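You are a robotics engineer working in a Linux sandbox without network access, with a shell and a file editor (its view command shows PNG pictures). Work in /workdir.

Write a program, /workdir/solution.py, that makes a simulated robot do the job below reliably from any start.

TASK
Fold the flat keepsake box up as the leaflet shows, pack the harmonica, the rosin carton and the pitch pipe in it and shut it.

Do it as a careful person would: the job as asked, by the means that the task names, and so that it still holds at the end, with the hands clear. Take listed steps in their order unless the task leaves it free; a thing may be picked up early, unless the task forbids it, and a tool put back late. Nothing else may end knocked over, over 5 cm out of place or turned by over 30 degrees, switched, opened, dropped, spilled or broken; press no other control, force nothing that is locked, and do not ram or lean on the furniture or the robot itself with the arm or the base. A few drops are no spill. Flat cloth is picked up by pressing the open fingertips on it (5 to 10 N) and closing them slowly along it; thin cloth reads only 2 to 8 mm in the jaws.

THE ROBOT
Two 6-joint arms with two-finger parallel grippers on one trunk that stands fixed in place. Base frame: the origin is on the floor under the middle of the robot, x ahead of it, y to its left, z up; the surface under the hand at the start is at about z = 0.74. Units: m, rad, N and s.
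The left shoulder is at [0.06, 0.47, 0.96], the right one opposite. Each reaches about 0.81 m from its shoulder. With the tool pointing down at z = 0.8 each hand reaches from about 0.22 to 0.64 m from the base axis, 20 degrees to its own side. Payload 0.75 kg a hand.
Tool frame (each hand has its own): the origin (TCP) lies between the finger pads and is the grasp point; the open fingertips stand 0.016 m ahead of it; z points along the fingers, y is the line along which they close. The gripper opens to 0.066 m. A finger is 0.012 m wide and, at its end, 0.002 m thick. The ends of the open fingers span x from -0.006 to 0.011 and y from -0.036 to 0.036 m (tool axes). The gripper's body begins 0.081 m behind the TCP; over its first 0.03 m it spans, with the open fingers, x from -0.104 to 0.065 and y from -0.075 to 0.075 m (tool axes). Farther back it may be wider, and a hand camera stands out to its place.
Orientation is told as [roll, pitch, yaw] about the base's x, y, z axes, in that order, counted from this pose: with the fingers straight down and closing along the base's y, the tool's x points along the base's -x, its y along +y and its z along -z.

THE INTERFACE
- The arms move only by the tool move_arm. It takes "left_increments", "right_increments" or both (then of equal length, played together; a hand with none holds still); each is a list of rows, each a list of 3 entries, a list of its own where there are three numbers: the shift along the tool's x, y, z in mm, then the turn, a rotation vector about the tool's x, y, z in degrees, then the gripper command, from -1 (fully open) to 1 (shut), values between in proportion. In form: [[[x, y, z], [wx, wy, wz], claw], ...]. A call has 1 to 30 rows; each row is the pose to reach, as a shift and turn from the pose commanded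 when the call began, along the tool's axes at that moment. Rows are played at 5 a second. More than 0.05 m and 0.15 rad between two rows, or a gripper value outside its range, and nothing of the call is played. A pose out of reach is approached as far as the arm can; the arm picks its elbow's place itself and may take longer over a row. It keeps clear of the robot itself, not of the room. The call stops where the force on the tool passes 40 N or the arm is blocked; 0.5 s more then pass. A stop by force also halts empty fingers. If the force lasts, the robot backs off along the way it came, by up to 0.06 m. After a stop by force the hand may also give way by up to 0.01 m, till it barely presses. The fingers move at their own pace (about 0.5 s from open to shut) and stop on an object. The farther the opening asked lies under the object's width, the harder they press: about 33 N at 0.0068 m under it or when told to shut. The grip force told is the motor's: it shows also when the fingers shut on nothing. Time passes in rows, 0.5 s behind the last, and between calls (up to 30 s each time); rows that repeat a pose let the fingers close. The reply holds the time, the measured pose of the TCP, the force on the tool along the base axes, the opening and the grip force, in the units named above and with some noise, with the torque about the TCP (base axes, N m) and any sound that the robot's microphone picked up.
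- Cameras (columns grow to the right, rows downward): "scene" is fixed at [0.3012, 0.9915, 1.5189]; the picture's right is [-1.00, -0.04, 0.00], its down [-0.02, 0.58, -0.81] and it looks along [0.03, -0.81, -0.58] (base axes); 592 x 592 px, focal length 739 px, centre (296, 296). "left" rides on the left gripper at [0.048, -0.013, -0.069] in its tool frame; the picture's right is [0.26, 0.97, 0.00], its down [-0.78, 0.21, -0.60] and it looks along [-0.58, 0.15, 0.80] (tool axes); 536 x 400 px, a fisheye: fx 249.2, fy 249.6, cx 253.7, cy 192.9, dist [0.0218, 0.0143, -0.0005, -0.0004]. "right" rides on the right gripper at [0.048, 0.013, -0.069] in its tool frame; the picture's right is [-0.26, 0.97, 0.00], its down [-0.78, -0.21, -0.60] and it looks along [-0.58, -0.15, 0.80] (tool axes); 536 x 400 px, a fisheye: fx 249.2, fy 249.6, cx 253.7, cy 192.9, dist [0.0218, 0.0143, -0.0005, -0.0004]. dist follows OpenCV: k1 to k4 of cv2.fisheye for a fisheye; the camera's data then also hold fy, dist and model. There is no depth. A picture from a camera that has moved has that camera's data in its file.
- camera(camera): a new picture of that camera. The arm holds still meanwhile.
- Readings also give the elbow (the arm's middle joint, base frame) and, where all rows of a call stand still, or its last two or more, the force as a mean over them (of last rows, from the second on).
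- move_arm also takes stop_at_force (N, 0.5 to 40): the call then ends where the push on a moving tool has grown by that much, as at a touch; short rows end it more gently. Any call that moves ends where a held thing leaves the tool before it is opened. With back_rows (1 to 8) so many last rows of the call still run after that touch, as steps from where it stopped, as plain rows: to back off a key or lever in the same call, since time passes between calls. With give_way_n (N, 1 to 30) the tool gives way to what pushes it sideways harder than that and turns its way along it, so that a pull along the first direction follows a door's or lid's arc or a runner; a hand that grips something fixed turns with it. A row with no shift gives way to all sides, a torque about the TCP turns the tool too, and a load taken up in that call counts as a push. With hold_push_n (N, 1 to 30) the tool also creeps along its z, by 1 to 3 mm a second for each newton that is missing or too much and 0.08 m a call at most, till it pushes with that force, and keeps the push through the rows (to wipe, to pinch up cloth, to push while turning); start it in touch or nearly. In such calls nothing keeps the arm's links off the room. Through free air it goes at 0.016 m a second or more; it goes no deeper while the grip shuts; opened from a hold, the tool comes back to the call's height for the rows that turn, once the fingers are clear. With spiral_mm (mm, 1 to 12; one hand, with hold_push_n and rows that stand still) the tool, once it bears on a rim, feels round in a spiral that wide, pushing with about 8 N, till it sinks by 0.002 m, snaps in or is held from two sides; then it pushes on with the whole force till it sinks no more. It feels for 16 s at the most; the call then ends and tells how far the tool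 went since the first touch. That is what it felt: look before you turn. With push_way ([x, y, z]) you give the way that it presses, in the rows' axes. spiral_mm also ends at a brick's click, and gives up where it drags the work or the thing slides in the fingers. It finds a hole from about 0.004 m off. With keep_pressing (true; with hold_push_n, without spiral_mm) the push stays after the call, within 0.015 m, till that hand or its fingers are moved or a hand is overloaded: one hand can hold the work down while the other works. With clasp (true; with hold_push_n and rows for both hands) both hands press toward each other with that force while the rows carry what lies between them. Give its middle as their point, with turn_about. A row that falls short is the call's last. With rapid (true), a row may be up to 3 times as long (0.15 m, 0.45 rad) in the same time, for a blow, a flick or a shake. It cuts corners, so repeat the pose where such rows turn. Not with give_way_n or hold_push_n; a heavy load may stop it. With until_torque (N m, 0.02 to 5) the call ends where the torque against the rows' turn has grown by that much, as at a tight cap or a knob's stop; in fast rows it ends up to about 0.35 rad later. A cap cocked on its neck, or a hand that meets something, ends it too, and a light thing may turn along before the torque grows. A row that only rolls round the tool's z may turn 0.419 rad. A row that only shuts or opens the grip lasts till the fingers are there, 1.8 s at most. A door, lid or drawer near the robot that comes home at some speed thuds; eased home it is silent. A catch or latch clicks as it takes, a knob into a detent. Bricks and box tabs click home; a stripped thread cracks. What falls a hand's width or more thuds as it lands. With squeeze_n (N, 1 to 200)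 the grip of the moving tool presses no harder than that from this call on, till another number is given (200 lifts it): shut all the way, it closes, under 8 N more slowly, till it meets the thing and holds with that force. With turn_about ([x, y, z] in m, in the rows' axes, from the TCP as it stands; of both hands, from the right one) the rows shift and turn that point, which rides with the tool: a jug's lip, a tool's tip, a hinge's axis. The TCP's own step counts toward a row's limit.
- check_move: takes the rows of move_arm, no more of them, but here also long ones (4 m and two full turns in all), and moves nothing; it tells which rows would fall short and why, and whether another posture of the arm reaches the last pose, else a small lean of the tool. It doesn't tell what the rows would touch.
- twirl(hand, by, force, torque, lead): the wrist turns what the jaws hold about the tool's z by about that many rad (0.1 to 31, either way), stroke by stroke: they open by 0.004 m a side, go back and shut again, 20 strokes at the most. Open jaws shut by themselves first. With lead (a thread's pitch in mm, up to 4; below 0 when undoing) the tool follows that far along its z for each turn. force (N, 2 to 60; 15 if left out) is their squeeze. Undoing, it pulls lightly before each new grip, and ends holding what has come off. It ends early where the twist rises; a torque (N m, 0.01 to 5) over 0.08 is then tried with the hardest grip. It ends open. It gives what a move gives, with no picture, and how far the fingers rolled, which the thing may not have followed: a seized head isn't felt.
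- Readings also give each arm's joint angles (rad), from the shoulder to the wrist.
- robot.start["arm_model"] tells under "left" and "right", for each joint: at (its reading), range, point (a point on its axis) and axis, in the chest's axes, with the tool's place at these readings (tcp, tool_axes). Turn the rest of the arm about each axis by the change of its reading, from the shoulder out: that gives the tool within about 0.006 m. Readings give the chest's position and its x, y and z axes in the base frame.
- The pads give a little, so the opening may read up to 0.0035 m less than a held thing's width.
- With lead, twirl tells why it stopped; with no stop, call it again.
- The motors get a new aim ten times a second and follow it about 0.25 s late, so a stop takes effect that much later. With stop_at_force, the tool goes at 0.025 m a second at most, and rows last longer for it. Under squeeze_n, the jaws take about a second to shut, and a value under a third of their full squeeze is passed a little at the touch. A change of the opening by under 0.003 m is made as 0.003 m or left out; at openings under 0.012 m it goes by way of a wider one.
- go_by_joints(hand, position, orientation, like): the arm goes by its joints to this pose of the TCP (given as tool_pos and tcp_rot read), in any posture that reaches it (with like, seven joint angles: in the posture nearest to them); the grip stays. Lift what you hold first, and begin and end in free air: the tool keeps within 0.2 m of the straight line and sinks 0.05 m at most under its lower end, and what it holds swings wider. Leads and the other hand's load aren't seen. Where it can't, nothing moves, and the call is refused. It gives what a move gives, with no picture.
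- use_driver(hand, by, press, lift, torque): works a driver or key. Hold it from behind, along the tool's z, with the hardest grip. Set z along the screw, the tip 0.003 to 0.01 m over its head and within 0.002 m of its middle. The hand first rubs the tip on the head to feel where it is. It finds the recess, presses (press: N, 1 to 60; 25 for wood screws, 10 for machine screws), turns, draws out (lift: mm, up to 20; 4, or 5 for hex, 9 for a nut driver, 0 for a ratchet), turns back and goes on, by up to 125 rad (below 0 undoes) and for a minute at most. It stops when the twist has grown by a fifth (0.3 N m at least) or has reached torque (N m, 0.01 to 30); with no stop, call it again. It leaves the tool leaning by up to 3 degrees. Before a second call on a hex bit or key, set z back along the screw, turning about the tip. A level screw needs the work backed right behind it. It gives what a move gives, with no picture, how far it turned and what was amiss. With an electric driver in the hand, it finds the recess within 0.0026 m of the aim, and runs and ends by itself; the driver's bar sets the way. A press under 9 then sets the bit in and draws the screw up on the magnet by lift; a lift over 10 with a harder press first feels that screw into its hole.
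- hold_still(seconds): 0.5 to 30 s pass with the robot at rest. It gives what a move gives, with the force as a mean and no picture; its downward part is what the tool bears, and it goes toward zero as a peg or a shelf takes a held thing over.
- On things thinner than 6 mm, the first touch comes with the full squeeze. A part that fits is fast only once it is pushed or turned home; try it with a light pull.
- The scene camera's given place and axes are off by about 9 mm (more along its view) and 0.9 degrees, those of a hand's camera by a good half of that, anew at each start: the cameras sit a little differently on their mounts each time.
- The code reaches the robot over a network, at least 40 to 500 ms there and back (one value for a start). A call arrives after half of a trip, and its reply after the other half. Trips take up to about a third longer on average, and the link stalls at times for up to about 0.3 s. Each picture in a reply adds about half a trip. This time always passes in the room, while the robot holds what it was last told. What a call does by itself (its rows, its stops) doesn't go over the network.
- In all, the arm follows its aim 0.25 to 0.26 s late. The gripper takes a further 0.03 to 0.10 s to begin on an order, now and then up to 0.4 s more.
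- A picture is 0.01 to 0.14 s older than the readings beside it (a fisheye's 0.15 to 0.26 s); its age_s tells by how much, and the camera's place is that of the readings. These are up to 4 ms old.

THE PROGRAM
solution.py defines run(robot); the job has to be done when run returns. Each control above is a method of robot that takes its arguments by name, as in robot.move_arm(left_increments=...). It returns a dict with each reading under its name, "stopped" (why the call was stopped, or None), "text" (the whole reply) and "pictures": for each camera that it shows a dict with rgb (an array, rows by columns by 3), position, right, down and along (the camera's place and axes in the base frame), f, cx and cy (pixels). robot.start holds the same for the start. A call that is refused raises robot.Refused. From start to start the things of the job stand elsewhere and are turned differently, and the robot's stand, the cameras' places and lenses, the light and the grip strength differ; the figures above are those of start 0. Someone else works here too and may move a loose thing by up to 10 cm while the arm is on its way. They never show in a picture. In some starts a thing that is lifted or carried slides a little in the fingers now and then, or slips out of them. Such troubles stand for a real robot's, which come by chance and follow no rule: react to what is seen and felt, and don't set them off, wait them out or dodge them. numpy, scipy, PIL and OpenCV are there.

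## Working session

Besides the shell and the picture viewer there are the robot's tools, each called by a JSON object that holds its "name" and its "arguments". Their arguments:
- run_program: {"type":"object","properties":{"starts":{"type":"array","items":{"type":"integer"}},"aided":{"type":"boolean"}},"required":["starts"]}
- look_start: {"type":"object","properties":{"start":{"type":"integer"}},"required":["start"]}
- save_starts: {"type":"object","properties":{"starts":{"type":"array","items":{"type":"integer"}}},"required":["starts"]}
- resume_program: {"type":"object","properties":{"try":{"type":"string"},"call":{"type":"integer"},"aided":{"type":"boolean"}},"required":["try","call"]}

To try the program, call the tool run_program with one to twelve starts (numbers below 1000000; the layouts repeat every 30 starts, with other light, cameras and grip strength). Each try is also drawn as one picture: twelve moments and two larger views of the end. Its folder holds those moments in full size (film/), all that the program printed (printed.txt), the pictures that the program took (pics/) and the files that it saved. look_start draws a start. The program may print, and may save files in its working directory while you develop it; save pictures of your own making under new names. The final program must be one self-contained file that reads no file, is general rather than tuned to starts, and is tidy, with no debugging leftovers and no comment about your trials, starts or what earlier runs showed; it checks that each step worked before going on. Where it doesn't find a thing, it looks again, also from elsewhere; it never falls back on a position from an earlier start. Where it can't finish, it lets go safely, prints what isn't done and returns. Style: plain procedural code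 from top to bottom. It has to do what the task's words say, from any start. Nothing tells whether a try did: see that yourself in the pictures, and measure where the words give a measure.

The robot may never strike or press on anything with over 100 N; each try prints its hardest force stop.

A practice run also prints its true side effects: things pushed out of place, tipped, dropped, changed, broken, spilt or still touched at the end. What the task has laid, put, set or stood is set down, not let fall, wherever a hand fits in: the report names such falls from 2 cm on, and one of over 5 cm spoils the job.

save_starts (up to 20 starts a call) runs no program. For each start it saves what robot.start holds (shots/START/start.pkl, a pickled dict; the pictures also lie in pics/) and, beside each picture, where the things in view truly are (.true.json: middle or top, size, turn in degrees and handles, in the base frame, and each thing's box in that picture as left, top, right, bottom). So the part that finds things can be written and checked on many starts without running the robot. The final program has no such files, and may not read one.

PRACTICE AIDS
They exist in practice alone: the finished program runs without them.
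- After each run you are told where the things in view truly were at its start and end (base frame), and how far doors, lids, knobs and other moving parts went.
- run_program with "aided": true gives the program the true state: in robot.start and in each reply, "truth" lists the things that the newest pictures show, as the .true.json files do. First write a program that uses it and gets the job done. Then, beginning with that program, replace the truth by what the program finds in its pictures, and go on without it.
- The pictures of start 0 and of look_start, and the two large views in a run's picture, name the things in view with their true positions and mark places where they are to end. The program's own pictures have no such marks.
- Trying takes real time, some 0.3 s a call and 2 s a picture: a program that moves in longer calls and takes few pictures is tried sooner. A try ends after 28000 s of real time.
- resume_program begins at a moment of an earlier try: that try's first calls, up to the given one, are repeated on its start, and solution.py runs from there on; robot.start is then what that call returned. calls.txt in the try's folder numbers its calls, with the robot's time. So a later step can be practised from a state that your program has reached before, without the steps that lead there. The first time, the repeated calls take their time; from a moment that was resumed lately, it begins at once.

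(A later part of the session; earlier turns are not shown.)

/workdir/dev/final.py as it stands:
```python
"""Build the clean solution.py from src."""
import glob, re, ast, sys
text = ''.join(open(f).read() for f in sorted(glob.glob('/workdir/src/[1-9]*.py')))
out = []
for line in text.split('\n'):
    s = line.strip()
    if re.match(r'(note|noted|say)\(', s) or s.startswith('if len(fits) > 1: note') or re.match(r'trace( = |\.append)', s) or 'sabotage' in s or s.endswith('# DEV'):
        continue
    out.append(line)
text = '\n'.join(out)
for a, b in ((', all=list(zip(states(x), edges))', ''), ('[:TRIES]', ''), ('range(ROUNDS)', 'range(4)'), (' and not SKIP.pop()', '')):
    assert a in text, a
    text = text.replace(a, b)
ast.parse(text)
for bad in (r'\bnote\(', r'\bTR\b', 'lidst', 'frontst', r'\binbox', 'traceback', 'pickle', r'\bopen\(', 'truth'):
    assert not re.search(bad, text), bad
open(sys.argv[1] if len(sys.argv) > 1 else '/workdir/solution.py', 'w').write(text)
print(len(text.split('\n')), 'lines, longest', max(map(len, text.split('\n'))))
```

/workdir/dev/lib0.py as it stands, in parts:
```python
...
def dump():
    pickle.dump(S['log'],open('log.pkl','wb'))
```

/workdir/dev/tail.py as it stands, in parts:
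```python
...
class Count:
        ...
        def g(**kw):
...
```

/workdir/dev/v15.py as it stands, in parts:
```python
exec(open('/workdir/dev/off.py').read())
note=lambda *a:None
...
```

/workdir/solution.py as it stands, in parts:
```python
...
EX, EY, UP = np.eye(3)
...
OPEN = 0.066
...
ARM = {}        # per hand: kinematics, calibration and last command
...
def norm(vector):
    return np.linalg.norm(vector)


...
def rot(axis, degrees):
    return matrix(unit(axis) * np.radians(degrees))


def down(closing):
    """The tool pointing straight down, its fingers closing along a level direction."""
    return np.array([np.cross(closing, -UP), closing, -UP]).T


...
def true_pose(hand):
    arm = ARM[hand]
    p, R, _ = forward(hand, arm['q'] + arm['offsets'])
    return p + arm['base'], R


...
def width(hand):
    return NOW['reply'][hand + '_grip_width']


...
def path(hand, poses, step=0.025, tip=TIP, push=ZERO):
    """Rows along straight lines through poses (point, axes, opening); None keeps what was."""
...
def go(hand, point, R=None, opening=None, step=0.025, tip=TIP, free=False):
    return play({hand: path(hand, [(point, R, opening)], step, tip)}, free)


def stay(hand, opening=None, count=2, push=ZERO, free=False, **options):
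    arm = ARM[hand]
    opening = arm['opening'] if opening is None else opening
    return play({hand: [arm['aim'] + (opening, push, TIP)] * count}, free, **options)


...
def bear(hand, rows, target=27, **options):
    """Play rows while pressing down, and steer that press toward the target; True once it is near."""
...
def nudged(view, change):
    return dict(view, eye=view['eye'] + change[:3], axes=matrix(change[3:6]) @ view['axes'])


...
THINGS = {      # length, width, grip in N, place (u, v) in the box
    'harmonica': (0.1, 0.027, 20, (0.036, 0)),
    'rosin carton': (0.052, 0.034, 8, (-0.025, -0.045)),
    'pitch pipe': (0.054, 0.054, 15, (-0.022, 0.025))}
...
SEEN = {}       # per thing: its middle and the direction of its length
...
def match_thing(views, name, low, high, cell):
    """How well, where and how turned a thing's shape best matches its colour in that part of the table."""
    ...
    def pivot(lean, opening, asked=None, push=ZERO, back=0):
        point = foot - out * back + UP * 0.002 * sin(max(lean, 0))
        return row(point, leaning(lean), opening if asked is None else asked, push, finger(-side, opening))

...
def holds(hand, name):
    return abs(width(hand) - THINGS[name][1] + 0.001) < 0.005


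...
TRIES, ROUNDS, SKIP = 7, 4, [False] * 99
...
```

View /workdir/runs/084_start126/film.png

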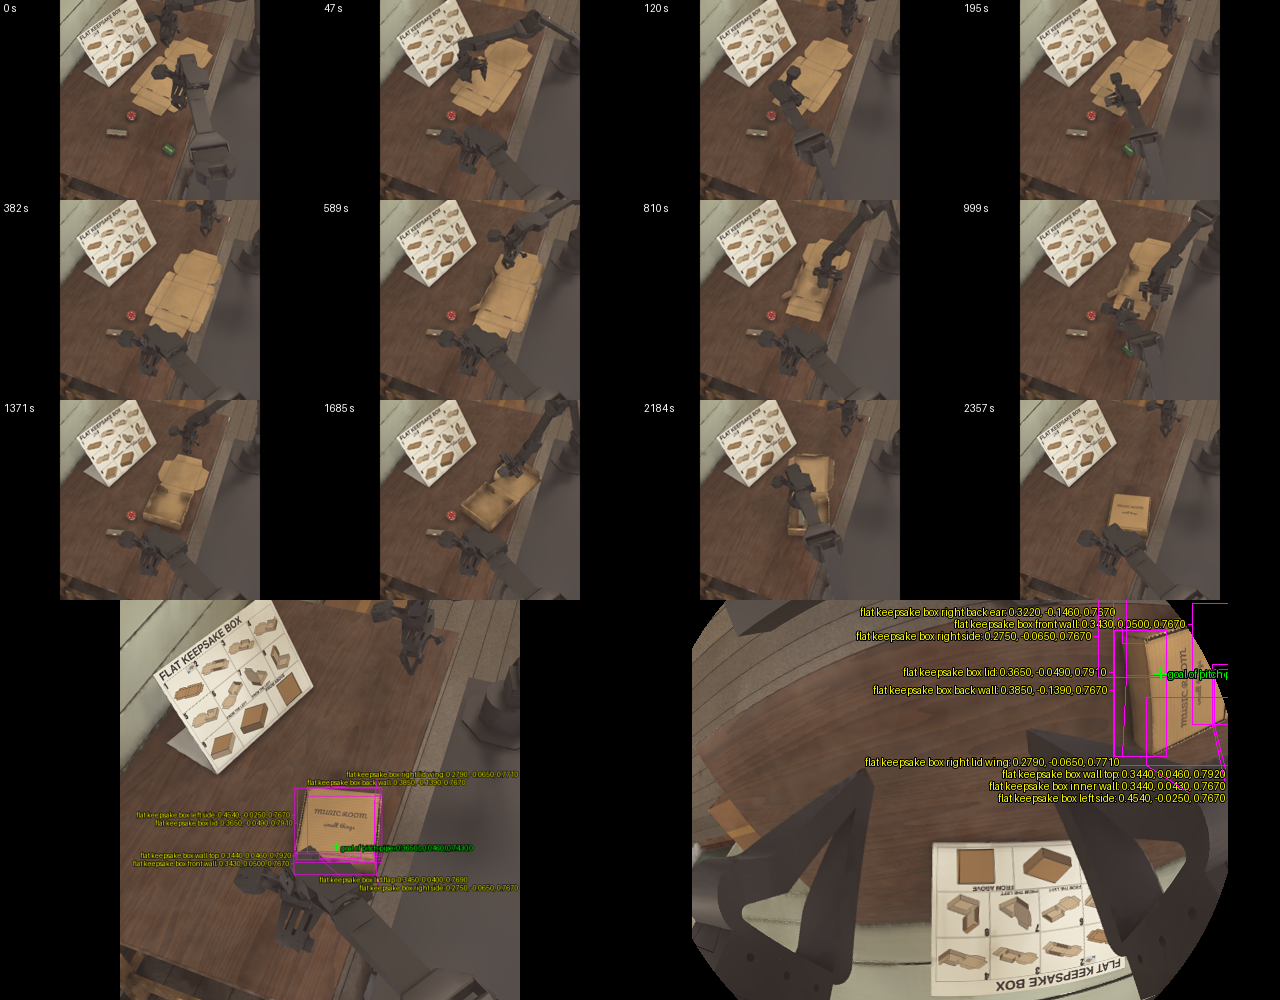

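```bash
cd /workdir; cp -r src dev/src_bak11; python3 dev/final.py /tmp/clean.py; a=$(grep -n 'def park' /tmp/clean.py | cut -d: -f1); b=$(grep -n 'def finger_edges' /tmp/clean.py | cut -d: -f1); sed -n "$((a+3)),${b}p" /tmp/clean.py
```

```text
1812 lines, longest 131


# ---------------------------------------------------------------- the box as hinged panels

SIDES = {1: 'far', -1: 'near'}
ENDS = {1: 'front', -1: 'back'}


def mirrored(half):
    return half + [(-u, v) for u, v in half[::-1]]


def list_panels():
    """Each panel's parent, a point on its hinge, the way out from the hinge, and its flat outline."""
    panels = {
        'floor': (None, (0, 0), (0, 1), mirrored([(0.0915, -0.0965), (0.0915, 0.0967)])),
        'front wall': ('floor', (0, 0.0967), (0, 1), mirrored([(0.093, 0.0967), (0.093, 0.1477)])),
        'wall top': ('front wall', (0, 0.1477), (0, 1), mirrored([(0.0895, 0.1477), (0.0895, 0.1544)])),
        'inner wall': ('wall top', (0, 0.1544), (0, 1), mirrored(
            [(0.0895, 0.1544), (0.0864, 0.2036), (0.0676, 0.2036), (0.0676, 0.2076), (0.034, 0.2076), (0.034, 0.2036)])),
        'back wall': ('floor', (0, -0.0965), (0, -1), mirrored([(0.093, -0.0965), (0.093, -0.1475)])),
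        'lid': ('back wall', (0, -0.1475), (0, -1), mirrored([(0.087, -0.1475), (0.087, -0.33)])),
        'flap': ('lid', (0, -0.33), (0, -1), mirrored([(0.08, -0.33), (0.0695, -0.372)]))}
    wall = np.array([(0.0915, -0.0932), (0.143, -0.0932), (0.143, 0.0932), (0.0915, 0.0932)])
    ear = np.array([(0.0945, 0.0932), (0.141, 0.0932), (0.141, 0.135), (0.132, 0.1525), (0.0945, 0.1525)])
    wing = np.array([(0.087, -0.154), (0.108, -0.165), (0.12, -0.18), (0.1295, -0.2), (0.1295, -0.307),
                     (0.087, -0.3225)])
    for su, side in SIDES.items():
        panels[side + ' side'] = ('floor', (su * 0.0915, 0), (su, 0), wall * [su, 1])
        panels[side + ' wing'] = ('lid', (su * 0.087, 0), (su, 0), wing * [su, 1])
        for sv, end in ENDS.items():
            panels[f'{side} {end} ear'] = (side + ' side', (0, sv * 0.0932), (0, sv), ear * [su, sv])
    return panels


def list_rim():
    """Points round all panels: panel number, flat place, direction of the edge, distance from a corner."""
    rim = []
    for number, (_, _, _, outline) in enumerate(PANELS.values()):
        corners = np.c_[outline, np.full(len(outline), CARD / 2)]
        for a, b in zip(corners, np.roll(corners, -1, 0)):
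            length = norm(b - a)
            for share in np.linspace(0, 1, int(length / 0.005) + 2)[:-1]:
                rim.append((number, a + (b - a) * share, unit(b - a), length * min(share, 1 - share)))
    return [np.array(column) for column in zip(*rim)]


PANELS = list_panels()
RIM_PANEL, RIM_PLACE, RIM_ALONG, RIM_FROM_CORNER = list_rim()


def placed(pose, folds, flat, panel):
    """Where points of the flat layout, each on its numbered panel, are on the folded box."""
    frames = {None: (rot(UP, pose[2]), np.r_[pose[:2], TABLE])}
    for name, (parent, hinge, out, _) in PANELS.items():
        R, shift = frames[parent]
        hinge, turn = np.array([*hinge, CARD / 2]), matrix(np.radians(folds[name]) * np.array([out[1], -out[0], 0]))
        frames[name] = R @ turn, shift + R @ (hinge - turn @ hinge)
    turns, shifts = (np.array([frames[name][k] for name in PANELS])[panel] for k in (0, 1))
    return np.einsum('nij,nj->ni', turns, flat) + shifts


def box_axes():
    return rot(UP, BOX['pose'][2]).T[:2]


def at(u, v, z):
    return np.r_[BOX['pose'][:2], TABLE] + rot(UP, BOX['pose'][2]) @ [u, v, z]


# ---------------------------------------------------------------- pictures

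SHADE = 0.205       # nearer than this x the trunk shades or hides the table


def project(view, points):
    x, y, z = np.moveaxis((points - view['eye']) @ view['axes'], -1, 0)
    r = np.hypot(x, y) + 1e-12
    angle = np.arctan2(r, z)
    k, square = view['dist'], angle ** 2
    angle = angle * (1 + square * (k[0] + square * (k[1] + square * (k[2] + square * k[3]))))
    return np.stack([view['cx'] + view['f'] * angle * x / r, view['cy'] + view['fy'] * angle * y / r], -1)


def sample(image, pixels):
    return map_coordinates(image, [pixels[..., 1], pixels[..., 0]], order=1)


def nudged(view, change):
    return dict(view, eye=view['eye'] + change[:3], axes=matrix(change[3:6]) @ view['axes'])


def make_view(hand, picture):
    """A hand's picture with its camera's place and a map of how yellow, as card is, each pixel looks."""
    p, R = true_pose(hand)
    eye, axes = ARM[hand]['mount']
    rgb = picture['rgb'].astype(np.float32)
    soft = cv2.GaussianBlur(rgb, (0, 0), 1.2) + 8
    return dict(picture, hand=hand, q=ARM[hand]['q'], opening=width(hand), eye=p + R @ eye, axes=R @ axes,
                rgb=cv2.GaussianBlur(rgb, (0, 0), 0.7), yellow=np.log(soft[..., 1] / soft[..., 2]))


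def take_view(hand):
    stay(hand)
    return make_view(hand, NOW['robot'].camera(camera=hand)['pictures'][hand])


def mask_fingers(view, margin):
    """Note which pixels of that hand's camera are free of its open fingers."""
    eye, axes = ARM[view['hand']]['mount']
    blade = [(0, 0, 16), (10, 0, 16), (10, 2, 16), (0, 2, 16), (-25, 6, -54), (20, 5, -34), (20, 24, -34),
             (-25, 33, -54), (20, 33, -54), (20, 6, -54)]
    root = [(x, y, z) for x, z in ((20, -28), (28, -33), (31, -42), (28, -52), (22, -80), (-25, -80), (-27, -50))
            for y in (5, 33)]
    rows, columns = np.indices(view['yellow'].shape)
    hidden = (np.hypot(columns - view['cx'], rows - view['cy']) > 272).astype(np.uint8)
    hidden[[0, -1]] = hidden[:, [0, -1]] = 1
    share = np.linspace(0, 1, 7)[:, None, None, None]
    for side in (-1, 1):
        for corners in (blade, root):
            corners = (np.array(corners) / 1000 + EY * OPEN / 2) * [1, side, 1]
            points = (corners[:, None] * share + corners[None] * (1 - share)).reshape(-1, 3)
            pixels = project(dict(view, eye=eye, axes=axes), points)
            cv2.fillConvexPoly(hidden, cv2.convexHull(pixels.astype(np.int32)), 1)
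    ARM[view['hand']]['free'] = 1 - cv2.dilate(hidden, np.ones((2 * margin + 1,) * 2, np.uint8)).astype(np.float32)


def card_votes(view):
    """+1 where a pixel shows card, -1 where it does not, 0 where it cannot tell."""
    arm = ARM[view['hand']]
    table, card = arm['yellows']
    return np.float32(np.clip(((view['yellow'] - table) / (card - table) - 0.45) * 5, -1, 1) * arm['free'])


def table_map(view, image, low, high, cell, height=CARD):
    """An image laid onto the table, rows along x and columns along y."""
    x, y = np.meshgrid(np.arange(low[0], high[0], cell), np.arange(low[1], high[1], cell), indexing='ij')
    pixels = project(view, np.dstack([x, y, np.full(x.shape, TABLE + height)])).astype(np.float32)
    return cv2.remap(image, pixels, None, cv2.INTER_LINEAR)


def paint(shape, faces):
    image = np.zeros(shape, np.uint8)
    for face in faces:
        for number in range(len(PANELS)):
            cv2.fillPoly(image, [np.round(face[RIM_PANEL == number] * 8).astype(np.int32)], 1, shift=3)
    return image


def silhouette(view, pose, folds):
    faces = [project(view, placed(pose, folds, RIM_PLACE + z * UP, RIM_PANEL)) for z in (-CARD / 2, CARD / 2)]
    image = paint(view['yellow'].shape, faces + [(faces[0] + faces[1]) / 2])
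    return cv2.morphologyEx(image, cv2.MORPH_CLOSE, np.ones((3, 3), np.uint8)).astype(np.float32), faces


def search_pose(views, pose, folds, radius, turns):
    """The pose within that radius and those turns whose shadows on the table cover the most card."""
    cell = 0.003
    size = int(2 * radius / cell)
    shifts = np.dstack(np.indices((size, size))) * cell - radius
    scores = -600 * np.linalg.norm(shifts, axis=2) - abs(turns)[:, None, None]
    for view in views:
        rays = placed(pose, folds, RIM_PLACE, RIM_PANEL) - view['eye']
        drop = np.maximum(-rays[:, 2:], 0.04)
        shadow = (view['eye'] + rays * (view['eye'][2] - TABLE - CARD) / drop)[:, :2] - pose[:2]
        shadows = [np.clip(shadow @ rot(UP, turn)[:2, :2].T, -0.5, 0.5) for turn in turns]
        low, high = np.min(shadows, (0, 1)), np.max(shadows, (0, 1))
        corner = pose[:2] + low - radius
        votes = table_map(view, np.maximum(card_votes(view), -0.5), corner, pose[:2] + high + radius, cell)
        places = corner + np.dstack(np.indices(votes.shape)) * cell
        slant = np.linalg.norm(places - view['eye'][:2], axis=2) / (view['eye'][2] - TABLE)
        votes *= 1.5 * (1 + slant ** 2) ** -1.5 * (places[..., 0] > SHADE)      # each cell by its size in the picture
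        for score, outline in zip(scores, shadows):
            template = paint(((high - low) / cell).astype(int), [((outline - low) / cell)[:, ::-1]])
            score += cv2.matchTemplate(votes, template.astype(np.float32), cv2.TM_CCORR)[:size, :size]
    turn, i, j = np.unravel_index(scores.argmax(), scores.shape)
    return pose + np.r_[shifts[i, j], turns[turn]]


def search_fold(views, pose, folds, name, expected, doubt):
    """The angle of one panel at which the box covers the most card."""
    angles = np.arange(max(expected - 3 * doubt, -45 if name.endswith('ear') else 0), min(expected + 3 * doubt, 120), 3)
    scores = -8 * ((angles - expected) / doubt) ** 2
    for view in views:
        votes = card_votes(view)
        scores += [(votes * silhouette(view, pose, dict(folds, **{name: angle}))[0]).sum() for angle in angles]
    return angles[scores.argmax()]


def find_edges(view, pose, folds, window):
    """The box's outline points, with the nearest step from card to no card and whether there is one."""
    image, (below, above) = silhouette(view, pose, folds)
    along = project(view, placed(pose, folds, RIM_PLACE + 0.001 * RIM_ALONG, RIM_PANEL)) - (below + above) / 2
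    out = unit(along[:, ::-1] * [1, -1] + 1e-9)
    out *= np.where(sample(image, above + 5 * out) > sample(image, above - 5 * out), -1, 1)[:, None]
    top_first = ((above - below) * out).sum(1) > 0
    edge = np.where(top_first[:, None], above, below)
    free = ARM[view['hand']]['free']
    keep = (RIM_FROM_CORNER > 0.003) & (sample(image, edge - 1.5 * out) > 0.5)
    keep &= placed(pose, folds, RIM_PLACE, RIM_PANEL)[:, 0] > SHADE
    for distance in (1.7, 5):
        keep &= sample(image, edge + distance * out) < 0.3
    for distance in (-3, 3):
        keep &= sample(free, edge + distance * out) > 0.99
    edge, out = edge[keep], out[keep]
    offsets = np.arange(-window - 4, window + 4.1, 0.5)
    lines = edge[:, None] + offsets[:, None] * out[:, None]
    votes = np.cumsum(sample(card_votes(view), lines), 1)
    step = (2 * votes[:, 8:-8] - votes[:, :-16] - votes[:, 16:]) / 16
    index = (step - 0.3 * abs(offsets[8:-8]) / window).argmax(1)
    found = step[np.arange(len(step)), index] > 0.52
    rough = edge + offsets[8 + index, None] * out
    offsets = np.arange(-4, 4.1, 0.25)
    lines = rough[:, None] + offsets[:, None] * out[:, None]
    colours = np.dstack([sample(view['rgb'][..., k], lines) for k in range(3)])
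    contrast = colours[:, :6].mean(1) - colours[:, -6:].mean(1)
    profile = (colours * contrast[:, None]).sum(2)
    slope = profile[:, :-4] - profile[:, 4:]
    slope = np.maximum(slope - 0.5 * slope.max(1, keepdims=True), 0) + 1e-9
    seen = rough + (slope @ offsets[2:-2] / slope.sum(1))[:, None] * out
    flat = RIM_PLACE[keep] + top_first[keep, None] * UP * CARD / 2
    return dict(flat=flat, panel=RIM_PANEL[keep], seen=seen, out=out, found=found)


def misses(view, pose, folds, edges):
    """By how many pixels each outline point lies off the step found for it."""
    pixels = project(view, placed(pose, folds, edges['flat'], edges['panel']))
    return ((pixels - edges['seen']) * edges['out']).sum(1) * edges['found']


def fit_box(views, pose, folds, doubts, slack=(0.001, 0.004), windows=(10, 6, 3, 3)):
    """Fit the pose and the folds that are in doubt (name: degrees) to the outline in these views."""
    spread = np.r_[0.02, 0.02, 10, list(doubts.values()), np.tile(np.repeat(slack, 3), len(views))]

    def states(x):
        changed = dict(folds, **{name: folds[name] + change for name, change in zip(doubts, x[3:])})
        return [(nudged(view, own), pose + x[:3], changed) for view, own in zip(views, x[3 + len(doubts):].reshape(-1, 6))]

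    def residuals(x):
        return np.concatenate([misses(*state, own) for state, own in zip(states(x), edges)])

    x = np.zeros(len(spread))
    for window in windows:
        edges = [find_edges(*state, window) for state in states(x)]
        x, error = adjust(residuals, x, spread, max(window / 4, 1))
    for state, own in zip(states(x), edges):
        own['found'] &= abs(misses(*state, own)) < 2
    found = np.concatenate([own['found'] for own in edges])
    cover = sum((card_votes(state[0]) * silhouette(*state)[0]).sum() for state in states(x))
    return dict(zip(('view', 'pose', 'folds'), states(x)[0]), edges=edges[0], share=found.sum() / (len(found) + 10),
                cover=cover, error=error[:3], doubts=dict(zip(doubts, error[3:])))


def read_box(views, guess, doubts, turn):
    """Find the box near where it was, turned by up to that much, and measure the folds in doubt round a guess."""
    pose, folds = BOX['pose'], dict(guess)
    held = [name for name in PANELS if folds[name] == 90 or (name.endswith('ear') and folds[name] > 66)]
    bent = [name for name in PANELS if abs(folds[name]) > 2 and name not in held]
    doubts = dict(dict.fromkeys(bent, 2), **doubts)
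    for radius, turns in ((0.13, np.arange(-turn, turn + 1, 3)), (0.02, np.arange(-3, 3.1, 1.5))):
        pose = search_pose(views, pose, folds, radius, turns)
        for name, doubt in doubts.items():
            if doubt >= 8:
                folds[name] = search_fold(views, pose, folds, name, guess[name], doubt)
    return fit_box(views, pose, folds, {name: min(doubt, 10) for name, doubt in doubts.items()})


# ---------------------------------------------------------------- calibration on the flat blank

FLAT = dict.fromkeys(PANELS, 0.0)


def find_blank(view, guess, radius, turns):
    """Fit the flat blank to a view whose camera is only roughly known."""
    pose = search_pose([view], guess, FLAT, radius, turns)
    return fit_box([view], pose, FLAT, {}, (0.01, 0.06), (24, 16, 10, 6, 3, 3))


def guess_yellows(view, low, high):
    """A first idea of how yellow table and card are, from a part of the table that shows both."""
    seen = table_map(view, ARM[view['hand']]['free'], low, high, 0.004) > 0.99
    ARM[view['hand']]['yellows'] = np.percentile(table_map(view, view['yellow'], low, high, 0.004)[seen], [12, 85])


def learn_yellows(fit):
    view = fit['view']
    image = silhouette(view, fit['pose'], FLAT)[0]
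    free = ARM[view['hand']]['free'] > 0
    around = cv2.dilate(image, np.ones((31, 31))) > cv2.dilate(image, np.ones((7, 7)))
    ARM[view['hand']]['yellows'] = [np.median(view['yellow'][free & part]) for part in (around, image > 0)]


def point_camera(hand, eye, target, across, signs=(1, -1), clear=0.12):
    """Bring the camera as near to that place as the arm allows, the picture's long side along across."""
    arm, other = ARM[hand], HANDS[hand == 'left']
    if where(other)[1] * (1 if other == 'left' else -1) < 0.25:
        park(other, max(clear, 0.2))
    home = np.array([0.35, 0.25 if hand == 'left' else -0.3, eye[2]])
    for share in np.linspace(0, 1, 15):
        place, options = eye + (home - eye) * share, []
        for sign in signs:
            R = down(sign * across)
            gaze, wanted = R @ unit(np.array([-0.2, 0, 1])), unit(target - place)
            R = matrix(np.cross(gaze, wanted) / np.sinc(np.arccos(min(gaze @ wanted, 1)) / np.pi)) @ R
            point = place + R @ (TIP - arm['mount'][0])
            q = posture(hand, point - R @ TIP, R)
            if reachable(hand, [(point, R)]) and q[2] > 0.55:
                options.append((abs(q - arm['q']).max(), point, R))
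        if options:
            return travel(hand, *min(options, key=lambda option: option[0])[1:], OPEN, clear=clear)
    raise RuntimeError(f'the {hand} camera cannot be pointed at {np.round(target, 2)}')


def finger_edges(opening):
```

```bash
cd /workdir; sleep 2; a=$(grep -n 'could not be moved into place' /tmp/clean.py | cut -d: -f1); b=$(grep -n 'picking and placing' /tmp/clean.py | cut -d: -f1); sed -n "$((a+1)),${b}p" /tmp/clean.py
```

```text
# ---------------------------------------------------------------- raising a panel that lies on the table

CREASES = {     # point on the hinge, outer finger, length, steepest lean, resting angle wanted, first bend
    'far side': ((0.0915, -0.02), -1, 0.0515, 50, 84, 160),
    'near side': ((-0.0915, -0.02), 1, 0.0515, 50, 84, 160),
    'inner wall': ((0, 0.1544), 1, 0.0492, 47, 14, 150),
    'flap': ((0, -0.33), -1, 0.042, 50, 80, 160),
    'near wing': ((-0.087, -0.235), 1, 0.0425, 50, 54, 110),
    'far wing': ((0.087, -0.235), -1, 0.0425, 44, 54, 110)}


def stroke(name, bend, harder):
    """Press one fingertip down behind a hinge and fold the panel up to that angle with the other."""
    hand, arm, rest = 'right', ARM['right'], max(BOX['folds'][name], 0)
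    place, side, length, steepest = CREASES[name][:4]
    if name == 'inner wall':        # creased too far, it would fold instead of raising the front wall
        steepest -= rest
    hinge, out = at(*place, CARD), np.array(PANELS[name][2]) @ box_axes()
    spare = OPEN - length * cos(rest) - CARD * sin(rest)
    behind = min(0.046, length - 0.003, max(spare - 0.006, 0.63 * spare))
    inner, outer, foot = finger(-side, OPEN), finger(side, OPEN), hinge - out * behind

    def leaning(lean):
        return rot(np.cross(out, UP), lean) @ down(side * out)

    def pivot(lean, opening, asked=None, push=ZERO, back=0):
        point = foot - out * back + UP * 0.002 * sin(max(lean, 0))
        return row(point, leaning(lean), opening if asked is None else asked, push, finger(-side, opening))

    def narrowest(lean):
        return behind * cos(lean) + CARD + length * cos(min(92 if lean >= steepest else 86, bend - lean))

    arm.update(press=22, overloaded=False)
    over(hand, foot + 0.06 * UP, leaning(0), OPEN, inner)
    if rest < 14:       # feel for the table, then keep the outer fingertip just over it
        beside = foot + out * OPEN - CARD * UP
        arrive(hand, beside + 0.012 * UP, leaning(-6), tip=outer)
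        go(hand, beside, step=0.004, tip=outer)
        play({hand: [row(beside, leaning(-6), OPEN, -UP * newtons, outer) for newtons in (6, 12, 18, 24)]})
        table, lean = where(hand, outer)[2], -2.8
        foot[2] = table + CARD
        for _ in range(12):
            firm = bear(hand, [pivot(lean, OPEN)] * 2)
            gap = (where(hand, outer)[2] - table) * 1000
            if firm and abs(gap - 0.05) < 0.25:
                break
            lean += np.clip((0.05 - gap) / 1.15, -1, 1)
    else:
        lean = 0
        go(hand, foot + 0.008 * UP, step=0.008, tip=inner, free=True)
        go(hand, foot, step=0.004, tip=inner)
        press(hand, 16)
        for _ in range(5):
            if bear(hand, [pivot(lean, OPEN)] * 2):
                break
    foot[2] = where(hand, inner)[2]
    upright, closed, slipped = lean, 0.006, False
    squeeze, helping = 11 if 3 < rest < 33 else 15, 0       # more would pull the card from under the finger
    if side < 0:        # here the arm gives way outward, which a push toward the hinge makes up for
        squeeze, helping = squeeze + 2 * harder, (5 + 3 * harder) * (rest < 20)
    elif rest < 3:
        squeeze = 13
    for _ in range(40):     # close on the panel's edge, then lean over with it
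        opening = width(hand)
        tight = opening < narrowest(lean) + 0.002 or (closed < 0.0007 and opening < 0.0655)
        slipped = rest < 20 and lean > upright and closed > 0.005 and NOW['reply']['right_finger_force'] < 2.5
        if slipped or arm['overloaded'] or (tight and lean >= steepest):
            break
        leans = np.linspace(lean, min(steepest, lean + 6), 4)[1:] if tight or lean > upright else [lean] * 2
        lean = leans[-1]
        asked = max(opening - 0.008, narrowest(lean))
        inward = np.interp(lean, [25, 45], [helping, 0]) * (opening < 0.0635 or lean > upright)
        bear(hand, [pivot(each, max(asked, opening - closed), asked, -inward * out) for each in leans], squeeze_n=squeeze)
        closed = max(opening - width(hand), 0)
    opening, back, reached = width(hand), 0, 0
    last = (behind * sin(180 - bend) + CARD) / sin(180 - bend + lean)
    for _ in range(8 if behind > 0.03 else 0):      # draw the panel over, since it springs back
        if arm['overloaded'] or reached > bend - 1:
            break
        openings = np.linspace(opening, max(last, opening - 0.005), 3)
        bear(hand, [pivot(lean, each, push=-5 * out, back=back) for each in openings], squeeze_n=30)
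        opening, tip = openings[-1], where(hand, finger(side, width(hand)))
        across, up = (tip - hinge) @ out, tip[2] - foot[2]
        reached = np.degrees(np.arctan2(up, across) + np.arcsin(min(CARD / np.hypot(across, up), 1)))
        if opening <= last:
            back, last = back + 0.001, last - 0.003
    opening = width(hand)
    for newtons in (14, 9, 5, 2, 0):        # lean back and open; lifted while it leans, the hand would hook the box
        opening, pointing = width(hand), true_pose(hand)[1][:, 2]
        lean = np.degrees(np.arctan2(pointing @ out, -pointing[2]))
        foot = where(hand, finger(-side, opening)) - UP * 0.002 * sin(max(lean, 0))
        if play({hand: [pivot(lean + (min(lean, 12) - lean) * share, min(OPEN, opening + 0.004 + (OPEN - opening) * share),
                              push=-newtons * UP) for share in np.r_[0, np.linspace(0, 1, 12)]]}):
            break
    lift(hand, 0.06)
    return reached


def crease(name):
    """Stroke a panel until it rests at the angle wanted."""
    wanted, bend = CREASES[name][4:]
    ears = {ear: 6 for ear in PANELS if PANELS[ear][0] == name and ear.endswith('ear')}
    slips = 0
    for _ in range(18):
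        before = BOX['folds'][name]
        if before >= wanted:
            return
        if slips and slips % 3 == 0:        # the table's edge may be in the finger's way
            bring_box(name, 0.005, 0.008 * (-1) ** slips)
        else:
            bring_box(name, 0.013)
        reached = stroke(name, bend, slips > 0)
        BOX['folds'][name] = max(min(before + 15, wanted), 0.54 * reached)
        for ear in ears:        # bent this far, a side presses its ears outward on the floor
            BOX['folds'][ear] = min(BOX['folds'][ear], 2 * (146 - reached))
        rest = look_at_fold('right', name, 25, ears)
        slips = slips + 1 if rest < min(before + 5, 20) else 0
        if reached > bend - 8:
            bend = min(bend + max(wanted + 3 - rest, 0) / 0.7, 172)
    raise RuntimeError(f'the {name} does not stay folded')


# ---------------------------------------------------------------- the ears

EARS = {f'{SIDES[su]} {ENDS[sv]} ear': (su, sv) for su, sv in ((1, -1), (-1, -1), (-1, 1), (1, 1))}


def ear_frame(su, sv, height):
    """An ear's hinge at that height, the way out of the box across it and the way out along it."""
    U, V = box_axes()
    tilt = 0.04 * cos(BOX['folds'][SIDES[su] + ' side'])
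    return at(su * (0.0915 + tilt), sv * 0.0932, height), su * U, sv * V, tilt


def holds_card(hand, layers=1):
    """Whether the fingers are where they should be, with that much card between them."""
    return abs(width(hand) - 0.0052 * layers + 0.0028) < 0.0013 * layers and norm(true_pose(hand)[0] - ARM[hand]['aim'][0]) < 0.014


def fold_ear(su, sv, bend):
    """Take an ear from above and turn it in about its upright hinge, farther than it has to stay."""
    hand, name = 'right', f'{SIDES[su]} {ENDS[sv]} ear'
    hinge, U, V, tilt = ear_frame(su, sv, 0.031)

    def pose(angle, sign):
        along = V * cos(angle) - U * sin(angle)
        return hinge + 0.038 * along - U * tilt * min(1, angle / 60), down(sign * np.cross(UP, along)), None

    sweeps = [np.r_[np.linspace(max(BOX['folds'][name], first), bend, 24), np.linspace(bend, 88, 9)] for first in (-12, -5, 3)]
    way = first_reachable(hand, [[pose(angle, sign) for angle in sweep] for sweep in sweeps for sign in (1, -1)], f'the {name}')
    if dip(hand, *way[0][:2], 0.06, 0.028) and stay(hand, 0, 5, squeeze_n=30) and holds_card(hand):
        BOX['folds'][name] = 0.52 * bend if play({hand: path(hand, way)}) and holds_card(hand) else 30
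    lift(hand, 0.045, 0.02)


def crimp_ear(su):
    """Pinch a back ear flat against its side, so that it rests square."""
    hand, name = 'right', f'{SIDES[su]} back ear'
    hinge, U, V, _ = ear_frame(su, -1, 0.028)

    def pose(angle, sign):
        slant = min(42, (180 - angle) / 2)
        closing = U * cos(slant) - V * sin(slant)
        tip = hinge + 0.036 * (V * cos(angle) - U * sin(angle)) + 0.002 * (V * sin(angle) + U * cos(angle))
        opening = np.clip(((hinge - tip) @ U + 0.002 + 0.016 * sin(slant)) / cos(slant), 0.003, OPEN)
        return tip + closing * opening / 2, down(sign * closing), opening

    angles = np.linspace(BOX['folds'][name] - 18, 180, 18)
    way = first_reachable(hand, [[pose(angle, sign) for angle in angles] for sign in (1, -1)], f'the {name}')
    if dip(hand, *way[0], 0.031):
        play({hand: path(hand, way)}, squeeze_n=30)
        if stay(hand, 0, 3) and holds_card(hand, 2):
            BOX['folds'][name] = 96
        play({hand: path(hand, way[::-2])})
    lift(hand, 0.045)


def look_at_ears():
    for su in SIDES:
        doubts = {name: 30 for name in EARS if EARS[name][0] == su and BOX['folds'][name] < 66}
        look('right', [(-0.08 * su, 0)], (0.11 * su, 0), doubts)


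def fold_ears():
    for _ in range(5):
        loose = [name for name in EARS if BOX['folds'][name] < (66 if 'front' in name else 87)]
        if not loose:
            return
        bring_box('ears')
        withdraw('right')
        pin('left', at(0, 0.19, CARD), rot(-EX - 0.176 * EY, 40) @ FINGERS_DOWN, 16)
        for name in loose:
            if BOX['folds'][name] < 66:
                fold_ear(*EARS[name], 152)
            if 'back' in name and BOX['folds'][name] >= 66:
                crimp_ear(EARS[name][0])
        withdraw('right', 'left')
        before = BOX['pose'].copy()
        look_at_ears()
        if abs(BOX['pose'][2] - before[2]) > 7:     # the box turned along with an ear
            BOX['folds'].update({name: min(BOX['folds'][name], 60) for name in loose if 'front' in name})
    raise RuntimeError('the ears do not stay folded in')


# ---------------------------------------------------------------- the double front wall

def heading(angle):
    return np.array([cos(angle), sin(angle)])


def rolled(wall, fold, aside=0):
    """The left hand's row with the front wall at one angle and the inner wall folded down by another."""
    V, slope = box_axes()[1], wall + fold
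    edge = 0.051 * heading(wall) + 0.0067 * heading(wall + 0.3 * fold) + 0.0492 * heading(slope)
    short = np.interp(slope, [130, 170], [0.012, 0.016])
    v, z = edge - short * heading(max(slope, 75)) + CARD * heading(max(slope, 75) - 90)
    lean = np.clip((262 - slope) * 0.55, -2, 40)
    R = rot(np.cross(UP, V), lean) @ rot(V, -min(24, (40 - lean) * 0.7)) @ down(V)
    to_wall = np.clip((CARD - v * sin(wall) + z * cos(wall)) / sin(wall + lean), 0.008, OPEN)
    opening = np.clip((slope - 70) * 0.0008, 0, min(to_wall + np.interp(slope, [150, 178], [0.009, 0]), OPEN))
    push = 3 * (UP * cos(slope) - V * sin(slope)) - UP * np.clip((fold - 100) * 0.4, 0, 12)
    return row(at(-0.03, 0.0967 + v + aside, CARD / 2 + max(z, 0.002)), R, opening, push, finger(-1, opening))


def roll_wall():
    """Raise the front wall by its inner wall, roll that down inside, and end gripping both."""
    hand, folds = 'left', BOX['folds']
    wall, fold = max(folds['front wall'], 0), folds['wall top'] + folds['inner wall']
    p, R, opening = rolled(wall, fold, 0.015)[:3]
    over(hand, p + R @ TIP + 0.04 * UP + 0.01 * box_axes()[1], R, opening)
    arrive(hand, p + R @ TIP, step=0.01)
    bias = ARM[hand]['bias']
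    way = [(wall + 14 * share, fold + 27 * share) for share in np.linspace(0, 1, 5)]
    way += [(angle, fold + 27) for angle in np.linspace(min(wall + 20, 90), 90, 14)]
    way += [(90, angle) for angle in np.arange(fold + 33, 180, 6)] + [(90, 180)]
    for first in range(0, len(way), 4):
        early = way[first][1] < 100
        moved = play({hand: [rolled(*angles) for angles in way[first:first + 4]]}, early, squeeze_n=20)
        if early and (not moved or true_pose(hand)[0][2] > ARM[hand]['aim'][0][2] + 0.014):
            ARM[hand]['bias'] = bias
            return False
    ARM[hand]['bias'], last = bias, rolled(90, 180)
    for _ in range(4):      # the tabs stand over their slots only when the walls are pinched together
        stay(hand, 0, 4, squeeze_n=200)
        relax(hand)
        if width(hand) < 0.0095:
            return width(hand) > 0.005
        opening = width(hand) + 0.006
        stay(hand, opening, 2)
        play({hand: path(hand, [(at(-0.03, 0.1 - opening / 2, 0.021), last[1], None)], 0.005, push=last[3])})
    return False


def seat_tabs():
    """Press on the top of the double wall while the left hand, which holds it shut, strokes the inner wall down."""
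    U, V = box_axes()
    arm, grip = ARM['right'], where('left')
    BOX['pose'][:2] += V[:2] * ((grip - at(0, 0.0933, 0)) @ V)
    NOW['clicked'] = False
    travel('right', at(0.085, 0, 0.096), rot(U, 12) @ rot(V, 32) @ down(U), 0)
    for aside in (0, -0.004, 0.004, -0.002, 0.002, 0.008, -0.008):
        point = at(0.068, 0.0915 + aside, 0.057)
        arrive('right', point + 0.012 * UP)
        go('right', point, step=0.003)
        press('right', 16)
        arm['press'], rows = 24, [arm['aim'] + (0, ZERO, TIP)] * 2
        for _ in range(6):
            on_top = where('right')[2] > point[2] - 0.008
            if not on_top or bear('right', rows, 33):
                break
        if on_top:
            play({'left': path('left', [(np.r_[grip[:2], TABLE + 0.011], None, None)], 0.002, push=-14 * UP)}, squeeze_n=14)
            if NOW['clicked']:
                break
            play({'left': path('left', [(np.r_[grip[:2], TABLE + 0.022], None, None)], 0.004, push=10 * UP)})
            relax('left')
        lift('right', point[2] + 0.012 - where('right')[2])
    relax('left')
    stay('left', 0.05, 3)
    if NOW['clicked']:
        bear('right', rows, 33)
        bear('right', rows, 33)
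    lift('right', 0.012)
    go('right', where('right') + 0.02 * U - 0.06 * V + 0.02 * UP)


def look_at_front():
    """See whether the front wall stands locked, has sprung back, or never rose."""
    names = ('front wall', 'wall top', 'inner wall', 'far front ear', 'near front ear')
    states = ((90, 90, 90, 90, 90), (52, 31, 70, 83, 83), (30, 3, 40, 80, 80), (0, 1, 22, 80, 80))
    look('right', [(0.18, 0.08), (-0.12, 0.08)], (0, 0.06), {'front wall': 8, 'inner wall': 8}, 0.24,
         [dict(zip(names, state)) for state in states])
    if BOX['folds']['front wall'] > 62:     # unlocked, it springs back farther than that
        BOX['folds'].update(dict.fromkeys(names + ('far side', 'near side'), 90))


def close_front():
    for _ in range(4):
        if BOX['folds']['front wall'] == 90:
            return
        if BOX['folds']['front wall'] < 10:
            crease('inner wall')
        bring_box('front wall', 0.007)
        U = box_axes()[0]
        pin('right', at(0.02, -0.03, CARD), rot(U, 30) @ down(-U), 20)
        held = roll_wall()
        lift('right', 0.008)
        go('right', at(0, -0.08, 0.12))
        if held:
            seat_tabs()
        lift('left', 0.045, 0.05)
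        go('left', at(0, 0.2, 0.13))
        withdraw('left')
        look_at_front()
    if BOX['folds']['front wall'] < 90:
        raise RuntimeError('the tabs of the inner wall do not stay in their slots')


# ---------------------------------------------------------------- picking and placing
```

```bash
cd /workdir; cat > dev/unused.py <<'E'
import ast,sys,builtins
src=open(sys.argv[1]).read(); t=ast.parse(src)
loads={n.id for n in ast.walk(t) if isinstance(n,ast.Name) and isinstance(n.ctx,ast.Load)}
top=set()
for n in t.body:
    if isinstance(n,ast.FunctionDef): top.add(n.name)
    elif isinstance(n,(ast.Import,ast.ImportFrom)): top|={a.asname or a.name for a in n.names}
    else: top|={x.id for x in ast.walk(n) if isinstance(x,ast.Name) and isinstance(x.ctx,ast.Store)}
print('unused top',top-loads)
for f in t.body:
    if isinstance(f,ast.FunctionDef):
        st={n.id for n in ast.walk(f) if isinstance(n,ast.Name) and isinstance(n.ctx,ast.Store)}|{a.arg for a in ast.walk(f) if isinstance(a,ast.arg)}|{g.name for g in ast.walk(f) if isinstance(g,(ast.FunctionDef,ast.ExceptHandler)) and g is not f and g.name}
        ld={n.id for n in ast.walk(f) if isinstance(n,ast.Name) and isinstance(n.ctx,ast.Load)}
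        if st-ld-{'_'}: print(f.name,'unused',st-ld-{'_'})
        if ld-st-top-set(dir(builtins)): print(f.name,'UNDEFINED',ld-st-top-set(dir(builtins)))
E
python3 dev/unused.py /tmp/clean.py; grep -n "'doubts'\]\|'hand'\]" /tmp/clean.py | cut -c1-140; awk 'length>120' /tmp/clean.py | wc -l
```

```text
unused top {'run'}
search_pose unused {'score'}
survey_things unused {'score'}
518:    eye, axes = ARM[view['hand']]['mount']
533:    ARM[view['hand']]['free'] = 1 - cv2.dilate(hidden, np.ones((2 * margin + 1,) * 2, np.uint8)).astype(np.float32)
538:    arm = ARM[view['hand']]
606:    free = ARM[view['hand']]['free']
689:    seen = table_map(view, ARM[view['hand']]['free'], low, high, 0.004) > 0.99
690:    ARM[view['hand']]['yellows'] = np.percentile(table_map(view, view['yellow'], low, high, 0.004)[seen], [12, 85])
696:    free = ARM[view['hand']]['free'] > 0
698:    ARM[view['hand']]['yellows'] = [np.median(view['yellow'][free & part]) for part in (around, image > 0)]
771:        hand = fit['view']['hand']
940:    free = ARM[view['hand']]['free']
957:    votes /= np.maximum(sum(table_map(view, ARM[view['hand']]['free'], low, high, cell, height) for view in views), 1)
16
```

```bash
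cd /workdir; awk 'length>120 {print FNR": "$0}' /tmp/clean.py
```

```text
428:             [(0.0895, 0.1544), (0.0864, 0.2036), (0.0676, 0.2036), (0.0676, 0.2076), (0.034, 0.2076), (0.034, 0.2036)])),
645:         return [(nudged(view, own), pose + x[:3], changed) for view, own in zip(views, x[3 + len(doubts):].reshape(-1, 6))]
786:     misfits = [np.median(abs(misses(camera(fit, x), pose + x[:3], FLAT, fit['edges'])[fit['edges']['found']])) for fit in fits]
1009:     'near wing': (0.385, -0.1, 0), 'far wing': (0.385, -0.1, -20), 'lid': (0.338, -0.11, 0), 'shut': (0.363, -0.037, 17)}
1066:     play({hand: [row(point, R, 0, 5.5 * unit(way[-1][0] - way[0][0] + 1e-6) - ARM[hand]['press'] * UP) for point, R in way]
1184:         bear(hand, [pivot(each, max(asked, opening - closed), asked, -inward * out) for each in leans], squeeze_n=squeeze)
1203:         if play({hand: [pivot(lean + (min(lean, 12) - lean) * share, min(OPEN, opening + 0.004 + (OPEN - opening) * share),
1248:     return abs(width(hand) - 0.0052 * layers + 0.0028) < 0.0013 * layers and norm(true_pose(hand)[0] - ARM[hand]['aim'][0]) < 0.014
1260:     sweeps = [np.r_[np.linspace(max(BOX['folds'][name], first), bend, 24), np.linspace(bend, 88, 9)] for first in (-12, -5, 3)]
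1261:     way = first_reachable(hand, [[pose(angle, sign) for angle in sweep] for sweep in sweeps for sign in (1, -1)], f'the {name}')
1383:             play({'left': path('left', [(np.r_[grip[:2], TABLE + 0.011], None, None)], 0.002, push=-14 * UP)}, squeeze_n=14)
1447:             options += [(cost + abs(lean - 17) + sign, [rot(axis, -lean) @ down(sign * axis) for axis in (across, closing)])
1450:             if all(reachable(hand, [(point + z * UP, R) for z in (0, 0.04)]) for point, R in ((middle, start), (goal, end))):
1471:     R = rest_on(name, [[(top + distance * toward, rot(sideways, lean) @ down(sign * sideways)) for distance in (0, 0.13)]
1519:         arm['carrying'] = holds(hand, name) and stay(hand, free=True) and go(hand, goal + 0.017 * UP, step=0.012, free=True)
1543:             goal = max(places, key=lambda place: min([norm(place - SEEN[other][0]) for other in THINGS if other != name] + [0.13]))
```

```bash
cd /workdir; cat > /tmp/e.py <<'E'
import sys,glob; sys.path.insert(0,'/workdir/dev')
import ast
def whole(): return ''.join(open(f).read() for f in sorted(glob.glob('/workdir/src/[1-9]*.py')))
before=ast.dump(ast.parse(whole()))
def rep(a,b):
    hits=[f for f in glob.glob('/workdir/src/[1-9]*.py') if a in open(f).read()]
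    assert len(hits)==1 and open(hits[0]).read().count(a)==1,(a,hits)
    s=open(hits[0]).read().replace(a,b); open(hits[0],'w').write(s)
def brk(a,b,n): rep(a+' '+b,a+'\n'+' '*n+b)
brk("(0.0676, 0.2076), (0.034, 0.2076),","(0.034, 0.2036)])),",13)
brk("return [(nudged(view, own), pose + x[:3], changed)","for view, own in",16)
brk("[fit['edges']['found']]))","for fit in fits]",15)
brk("'lid': (0.338, -0.11, 0),","'shut':",4)
brk("- ARM[hand]['press'] * UP)","for point, R in way]",17)
rep("bear(hand, [pivot(each, max(asked, opening - closed), asked, -inward * out) for each in leans], squeeze_n=squeeze)","bear(hand, [pivot(each, max(asked, opening - closed), asked, -inward * out) for each in leans],\n             squeeze_n=squeeze)")
brk("(min(lean, 12) - lean) * share,","min(OPEN, opening + 0.004",30)
rep("    return abs(width(hand) - 0.0052 * layers + 0.0028) < 0.0013 * layers and norm(true_pose(hand)[0] - ARM[hand]['aim'][0]) < 0.014","    return (abs(width(hand) - 0.0052 * layers + 0.0028) < 0.0013 * layers\n            and norm(true_pose(hand)[0] - ARM[hand]['aim'][0]) < 0.014)")
brk("np.linspace(bend, 88, 9)]","for first in",14)
brk("for sweep in sweeps for sign in (1, -1)],","f'the {name}')",26)
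brk("0.002, push=-14 * UP)},","squeeze_n=14)",17)
brk("(cost + abs(lean - 17) + sign,","[rot(axis",25)
brk("for z in (0, 0.04)])","for point, R in ((middle",19)
brk("down(sign * sideways))","for distance in (0, 0.13)]",24)
rep("arm['carrying'] = holds(hand, name) and stay(hand, free=True) and go(hand, goal + 0.017 * UP, step=0.012, free=True)","arm['carrying'] = (holds(hand, name) and stay(hand, free=True)\n                           and go(hand, goal + 0.017 * UP, step=0.012, free=True))")
rep("key=lambda place: min([norm(place - SEEN[other][0]) for other in THINGS if other != name] + [0.13]))","key=lambda place: min(\n                [norm(place - SEEN[other][0]) for other in THINGS if other != name] + [0.13]))")
assert before==ast.dump(ast.parse(whole())); print('same AST')
s=open('/workdir/dev/final.py').read().replace("('[:TRIES]', ''),","('[:TRIES]', ''), (', doubts=dict(zip(doubts, error[3:]))', ''), ('score, *SEEN[name] = match_thing(views, name, np.array([0.18, -0.2]), np.array([0.76, 0.5]), 0.003)', 'SEEN[name] = match_thing(views, name, np.array([0.18, -0.2]), np.array([0.76, 0.5]), 0.003)[1:]'),"); open('/workdir/dev/final.py','w').write(s)
E
python3 /tmp/e.py; python3 dev/final.py; python3 dev/unused.py solution.py; grep -n "SEEN\[name\] *=\|SEEN\[name\]\[.\] *=" solution.py; rm -rf dev/src_bak11; cp -r src dev/src_bak11; cp solution.py dev/clean11.py
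```

```text
same AST
1828 lines, longest 120
unused top {'run'}
search_pose unused {'score'}
987:        SEEN[name] = match_thing(views, name, np.array([0.18, -0.2]), np.array([0.76, 0.5]), 0.003)[1:]
1001:            SEEN[name] = place
1489:    SEEN[name] = [middle + 0.11 * toward, along]
1538:        SEEN[name] = [np.r_[goal[:2], TABLE], np.cross(UP, closing)]
```

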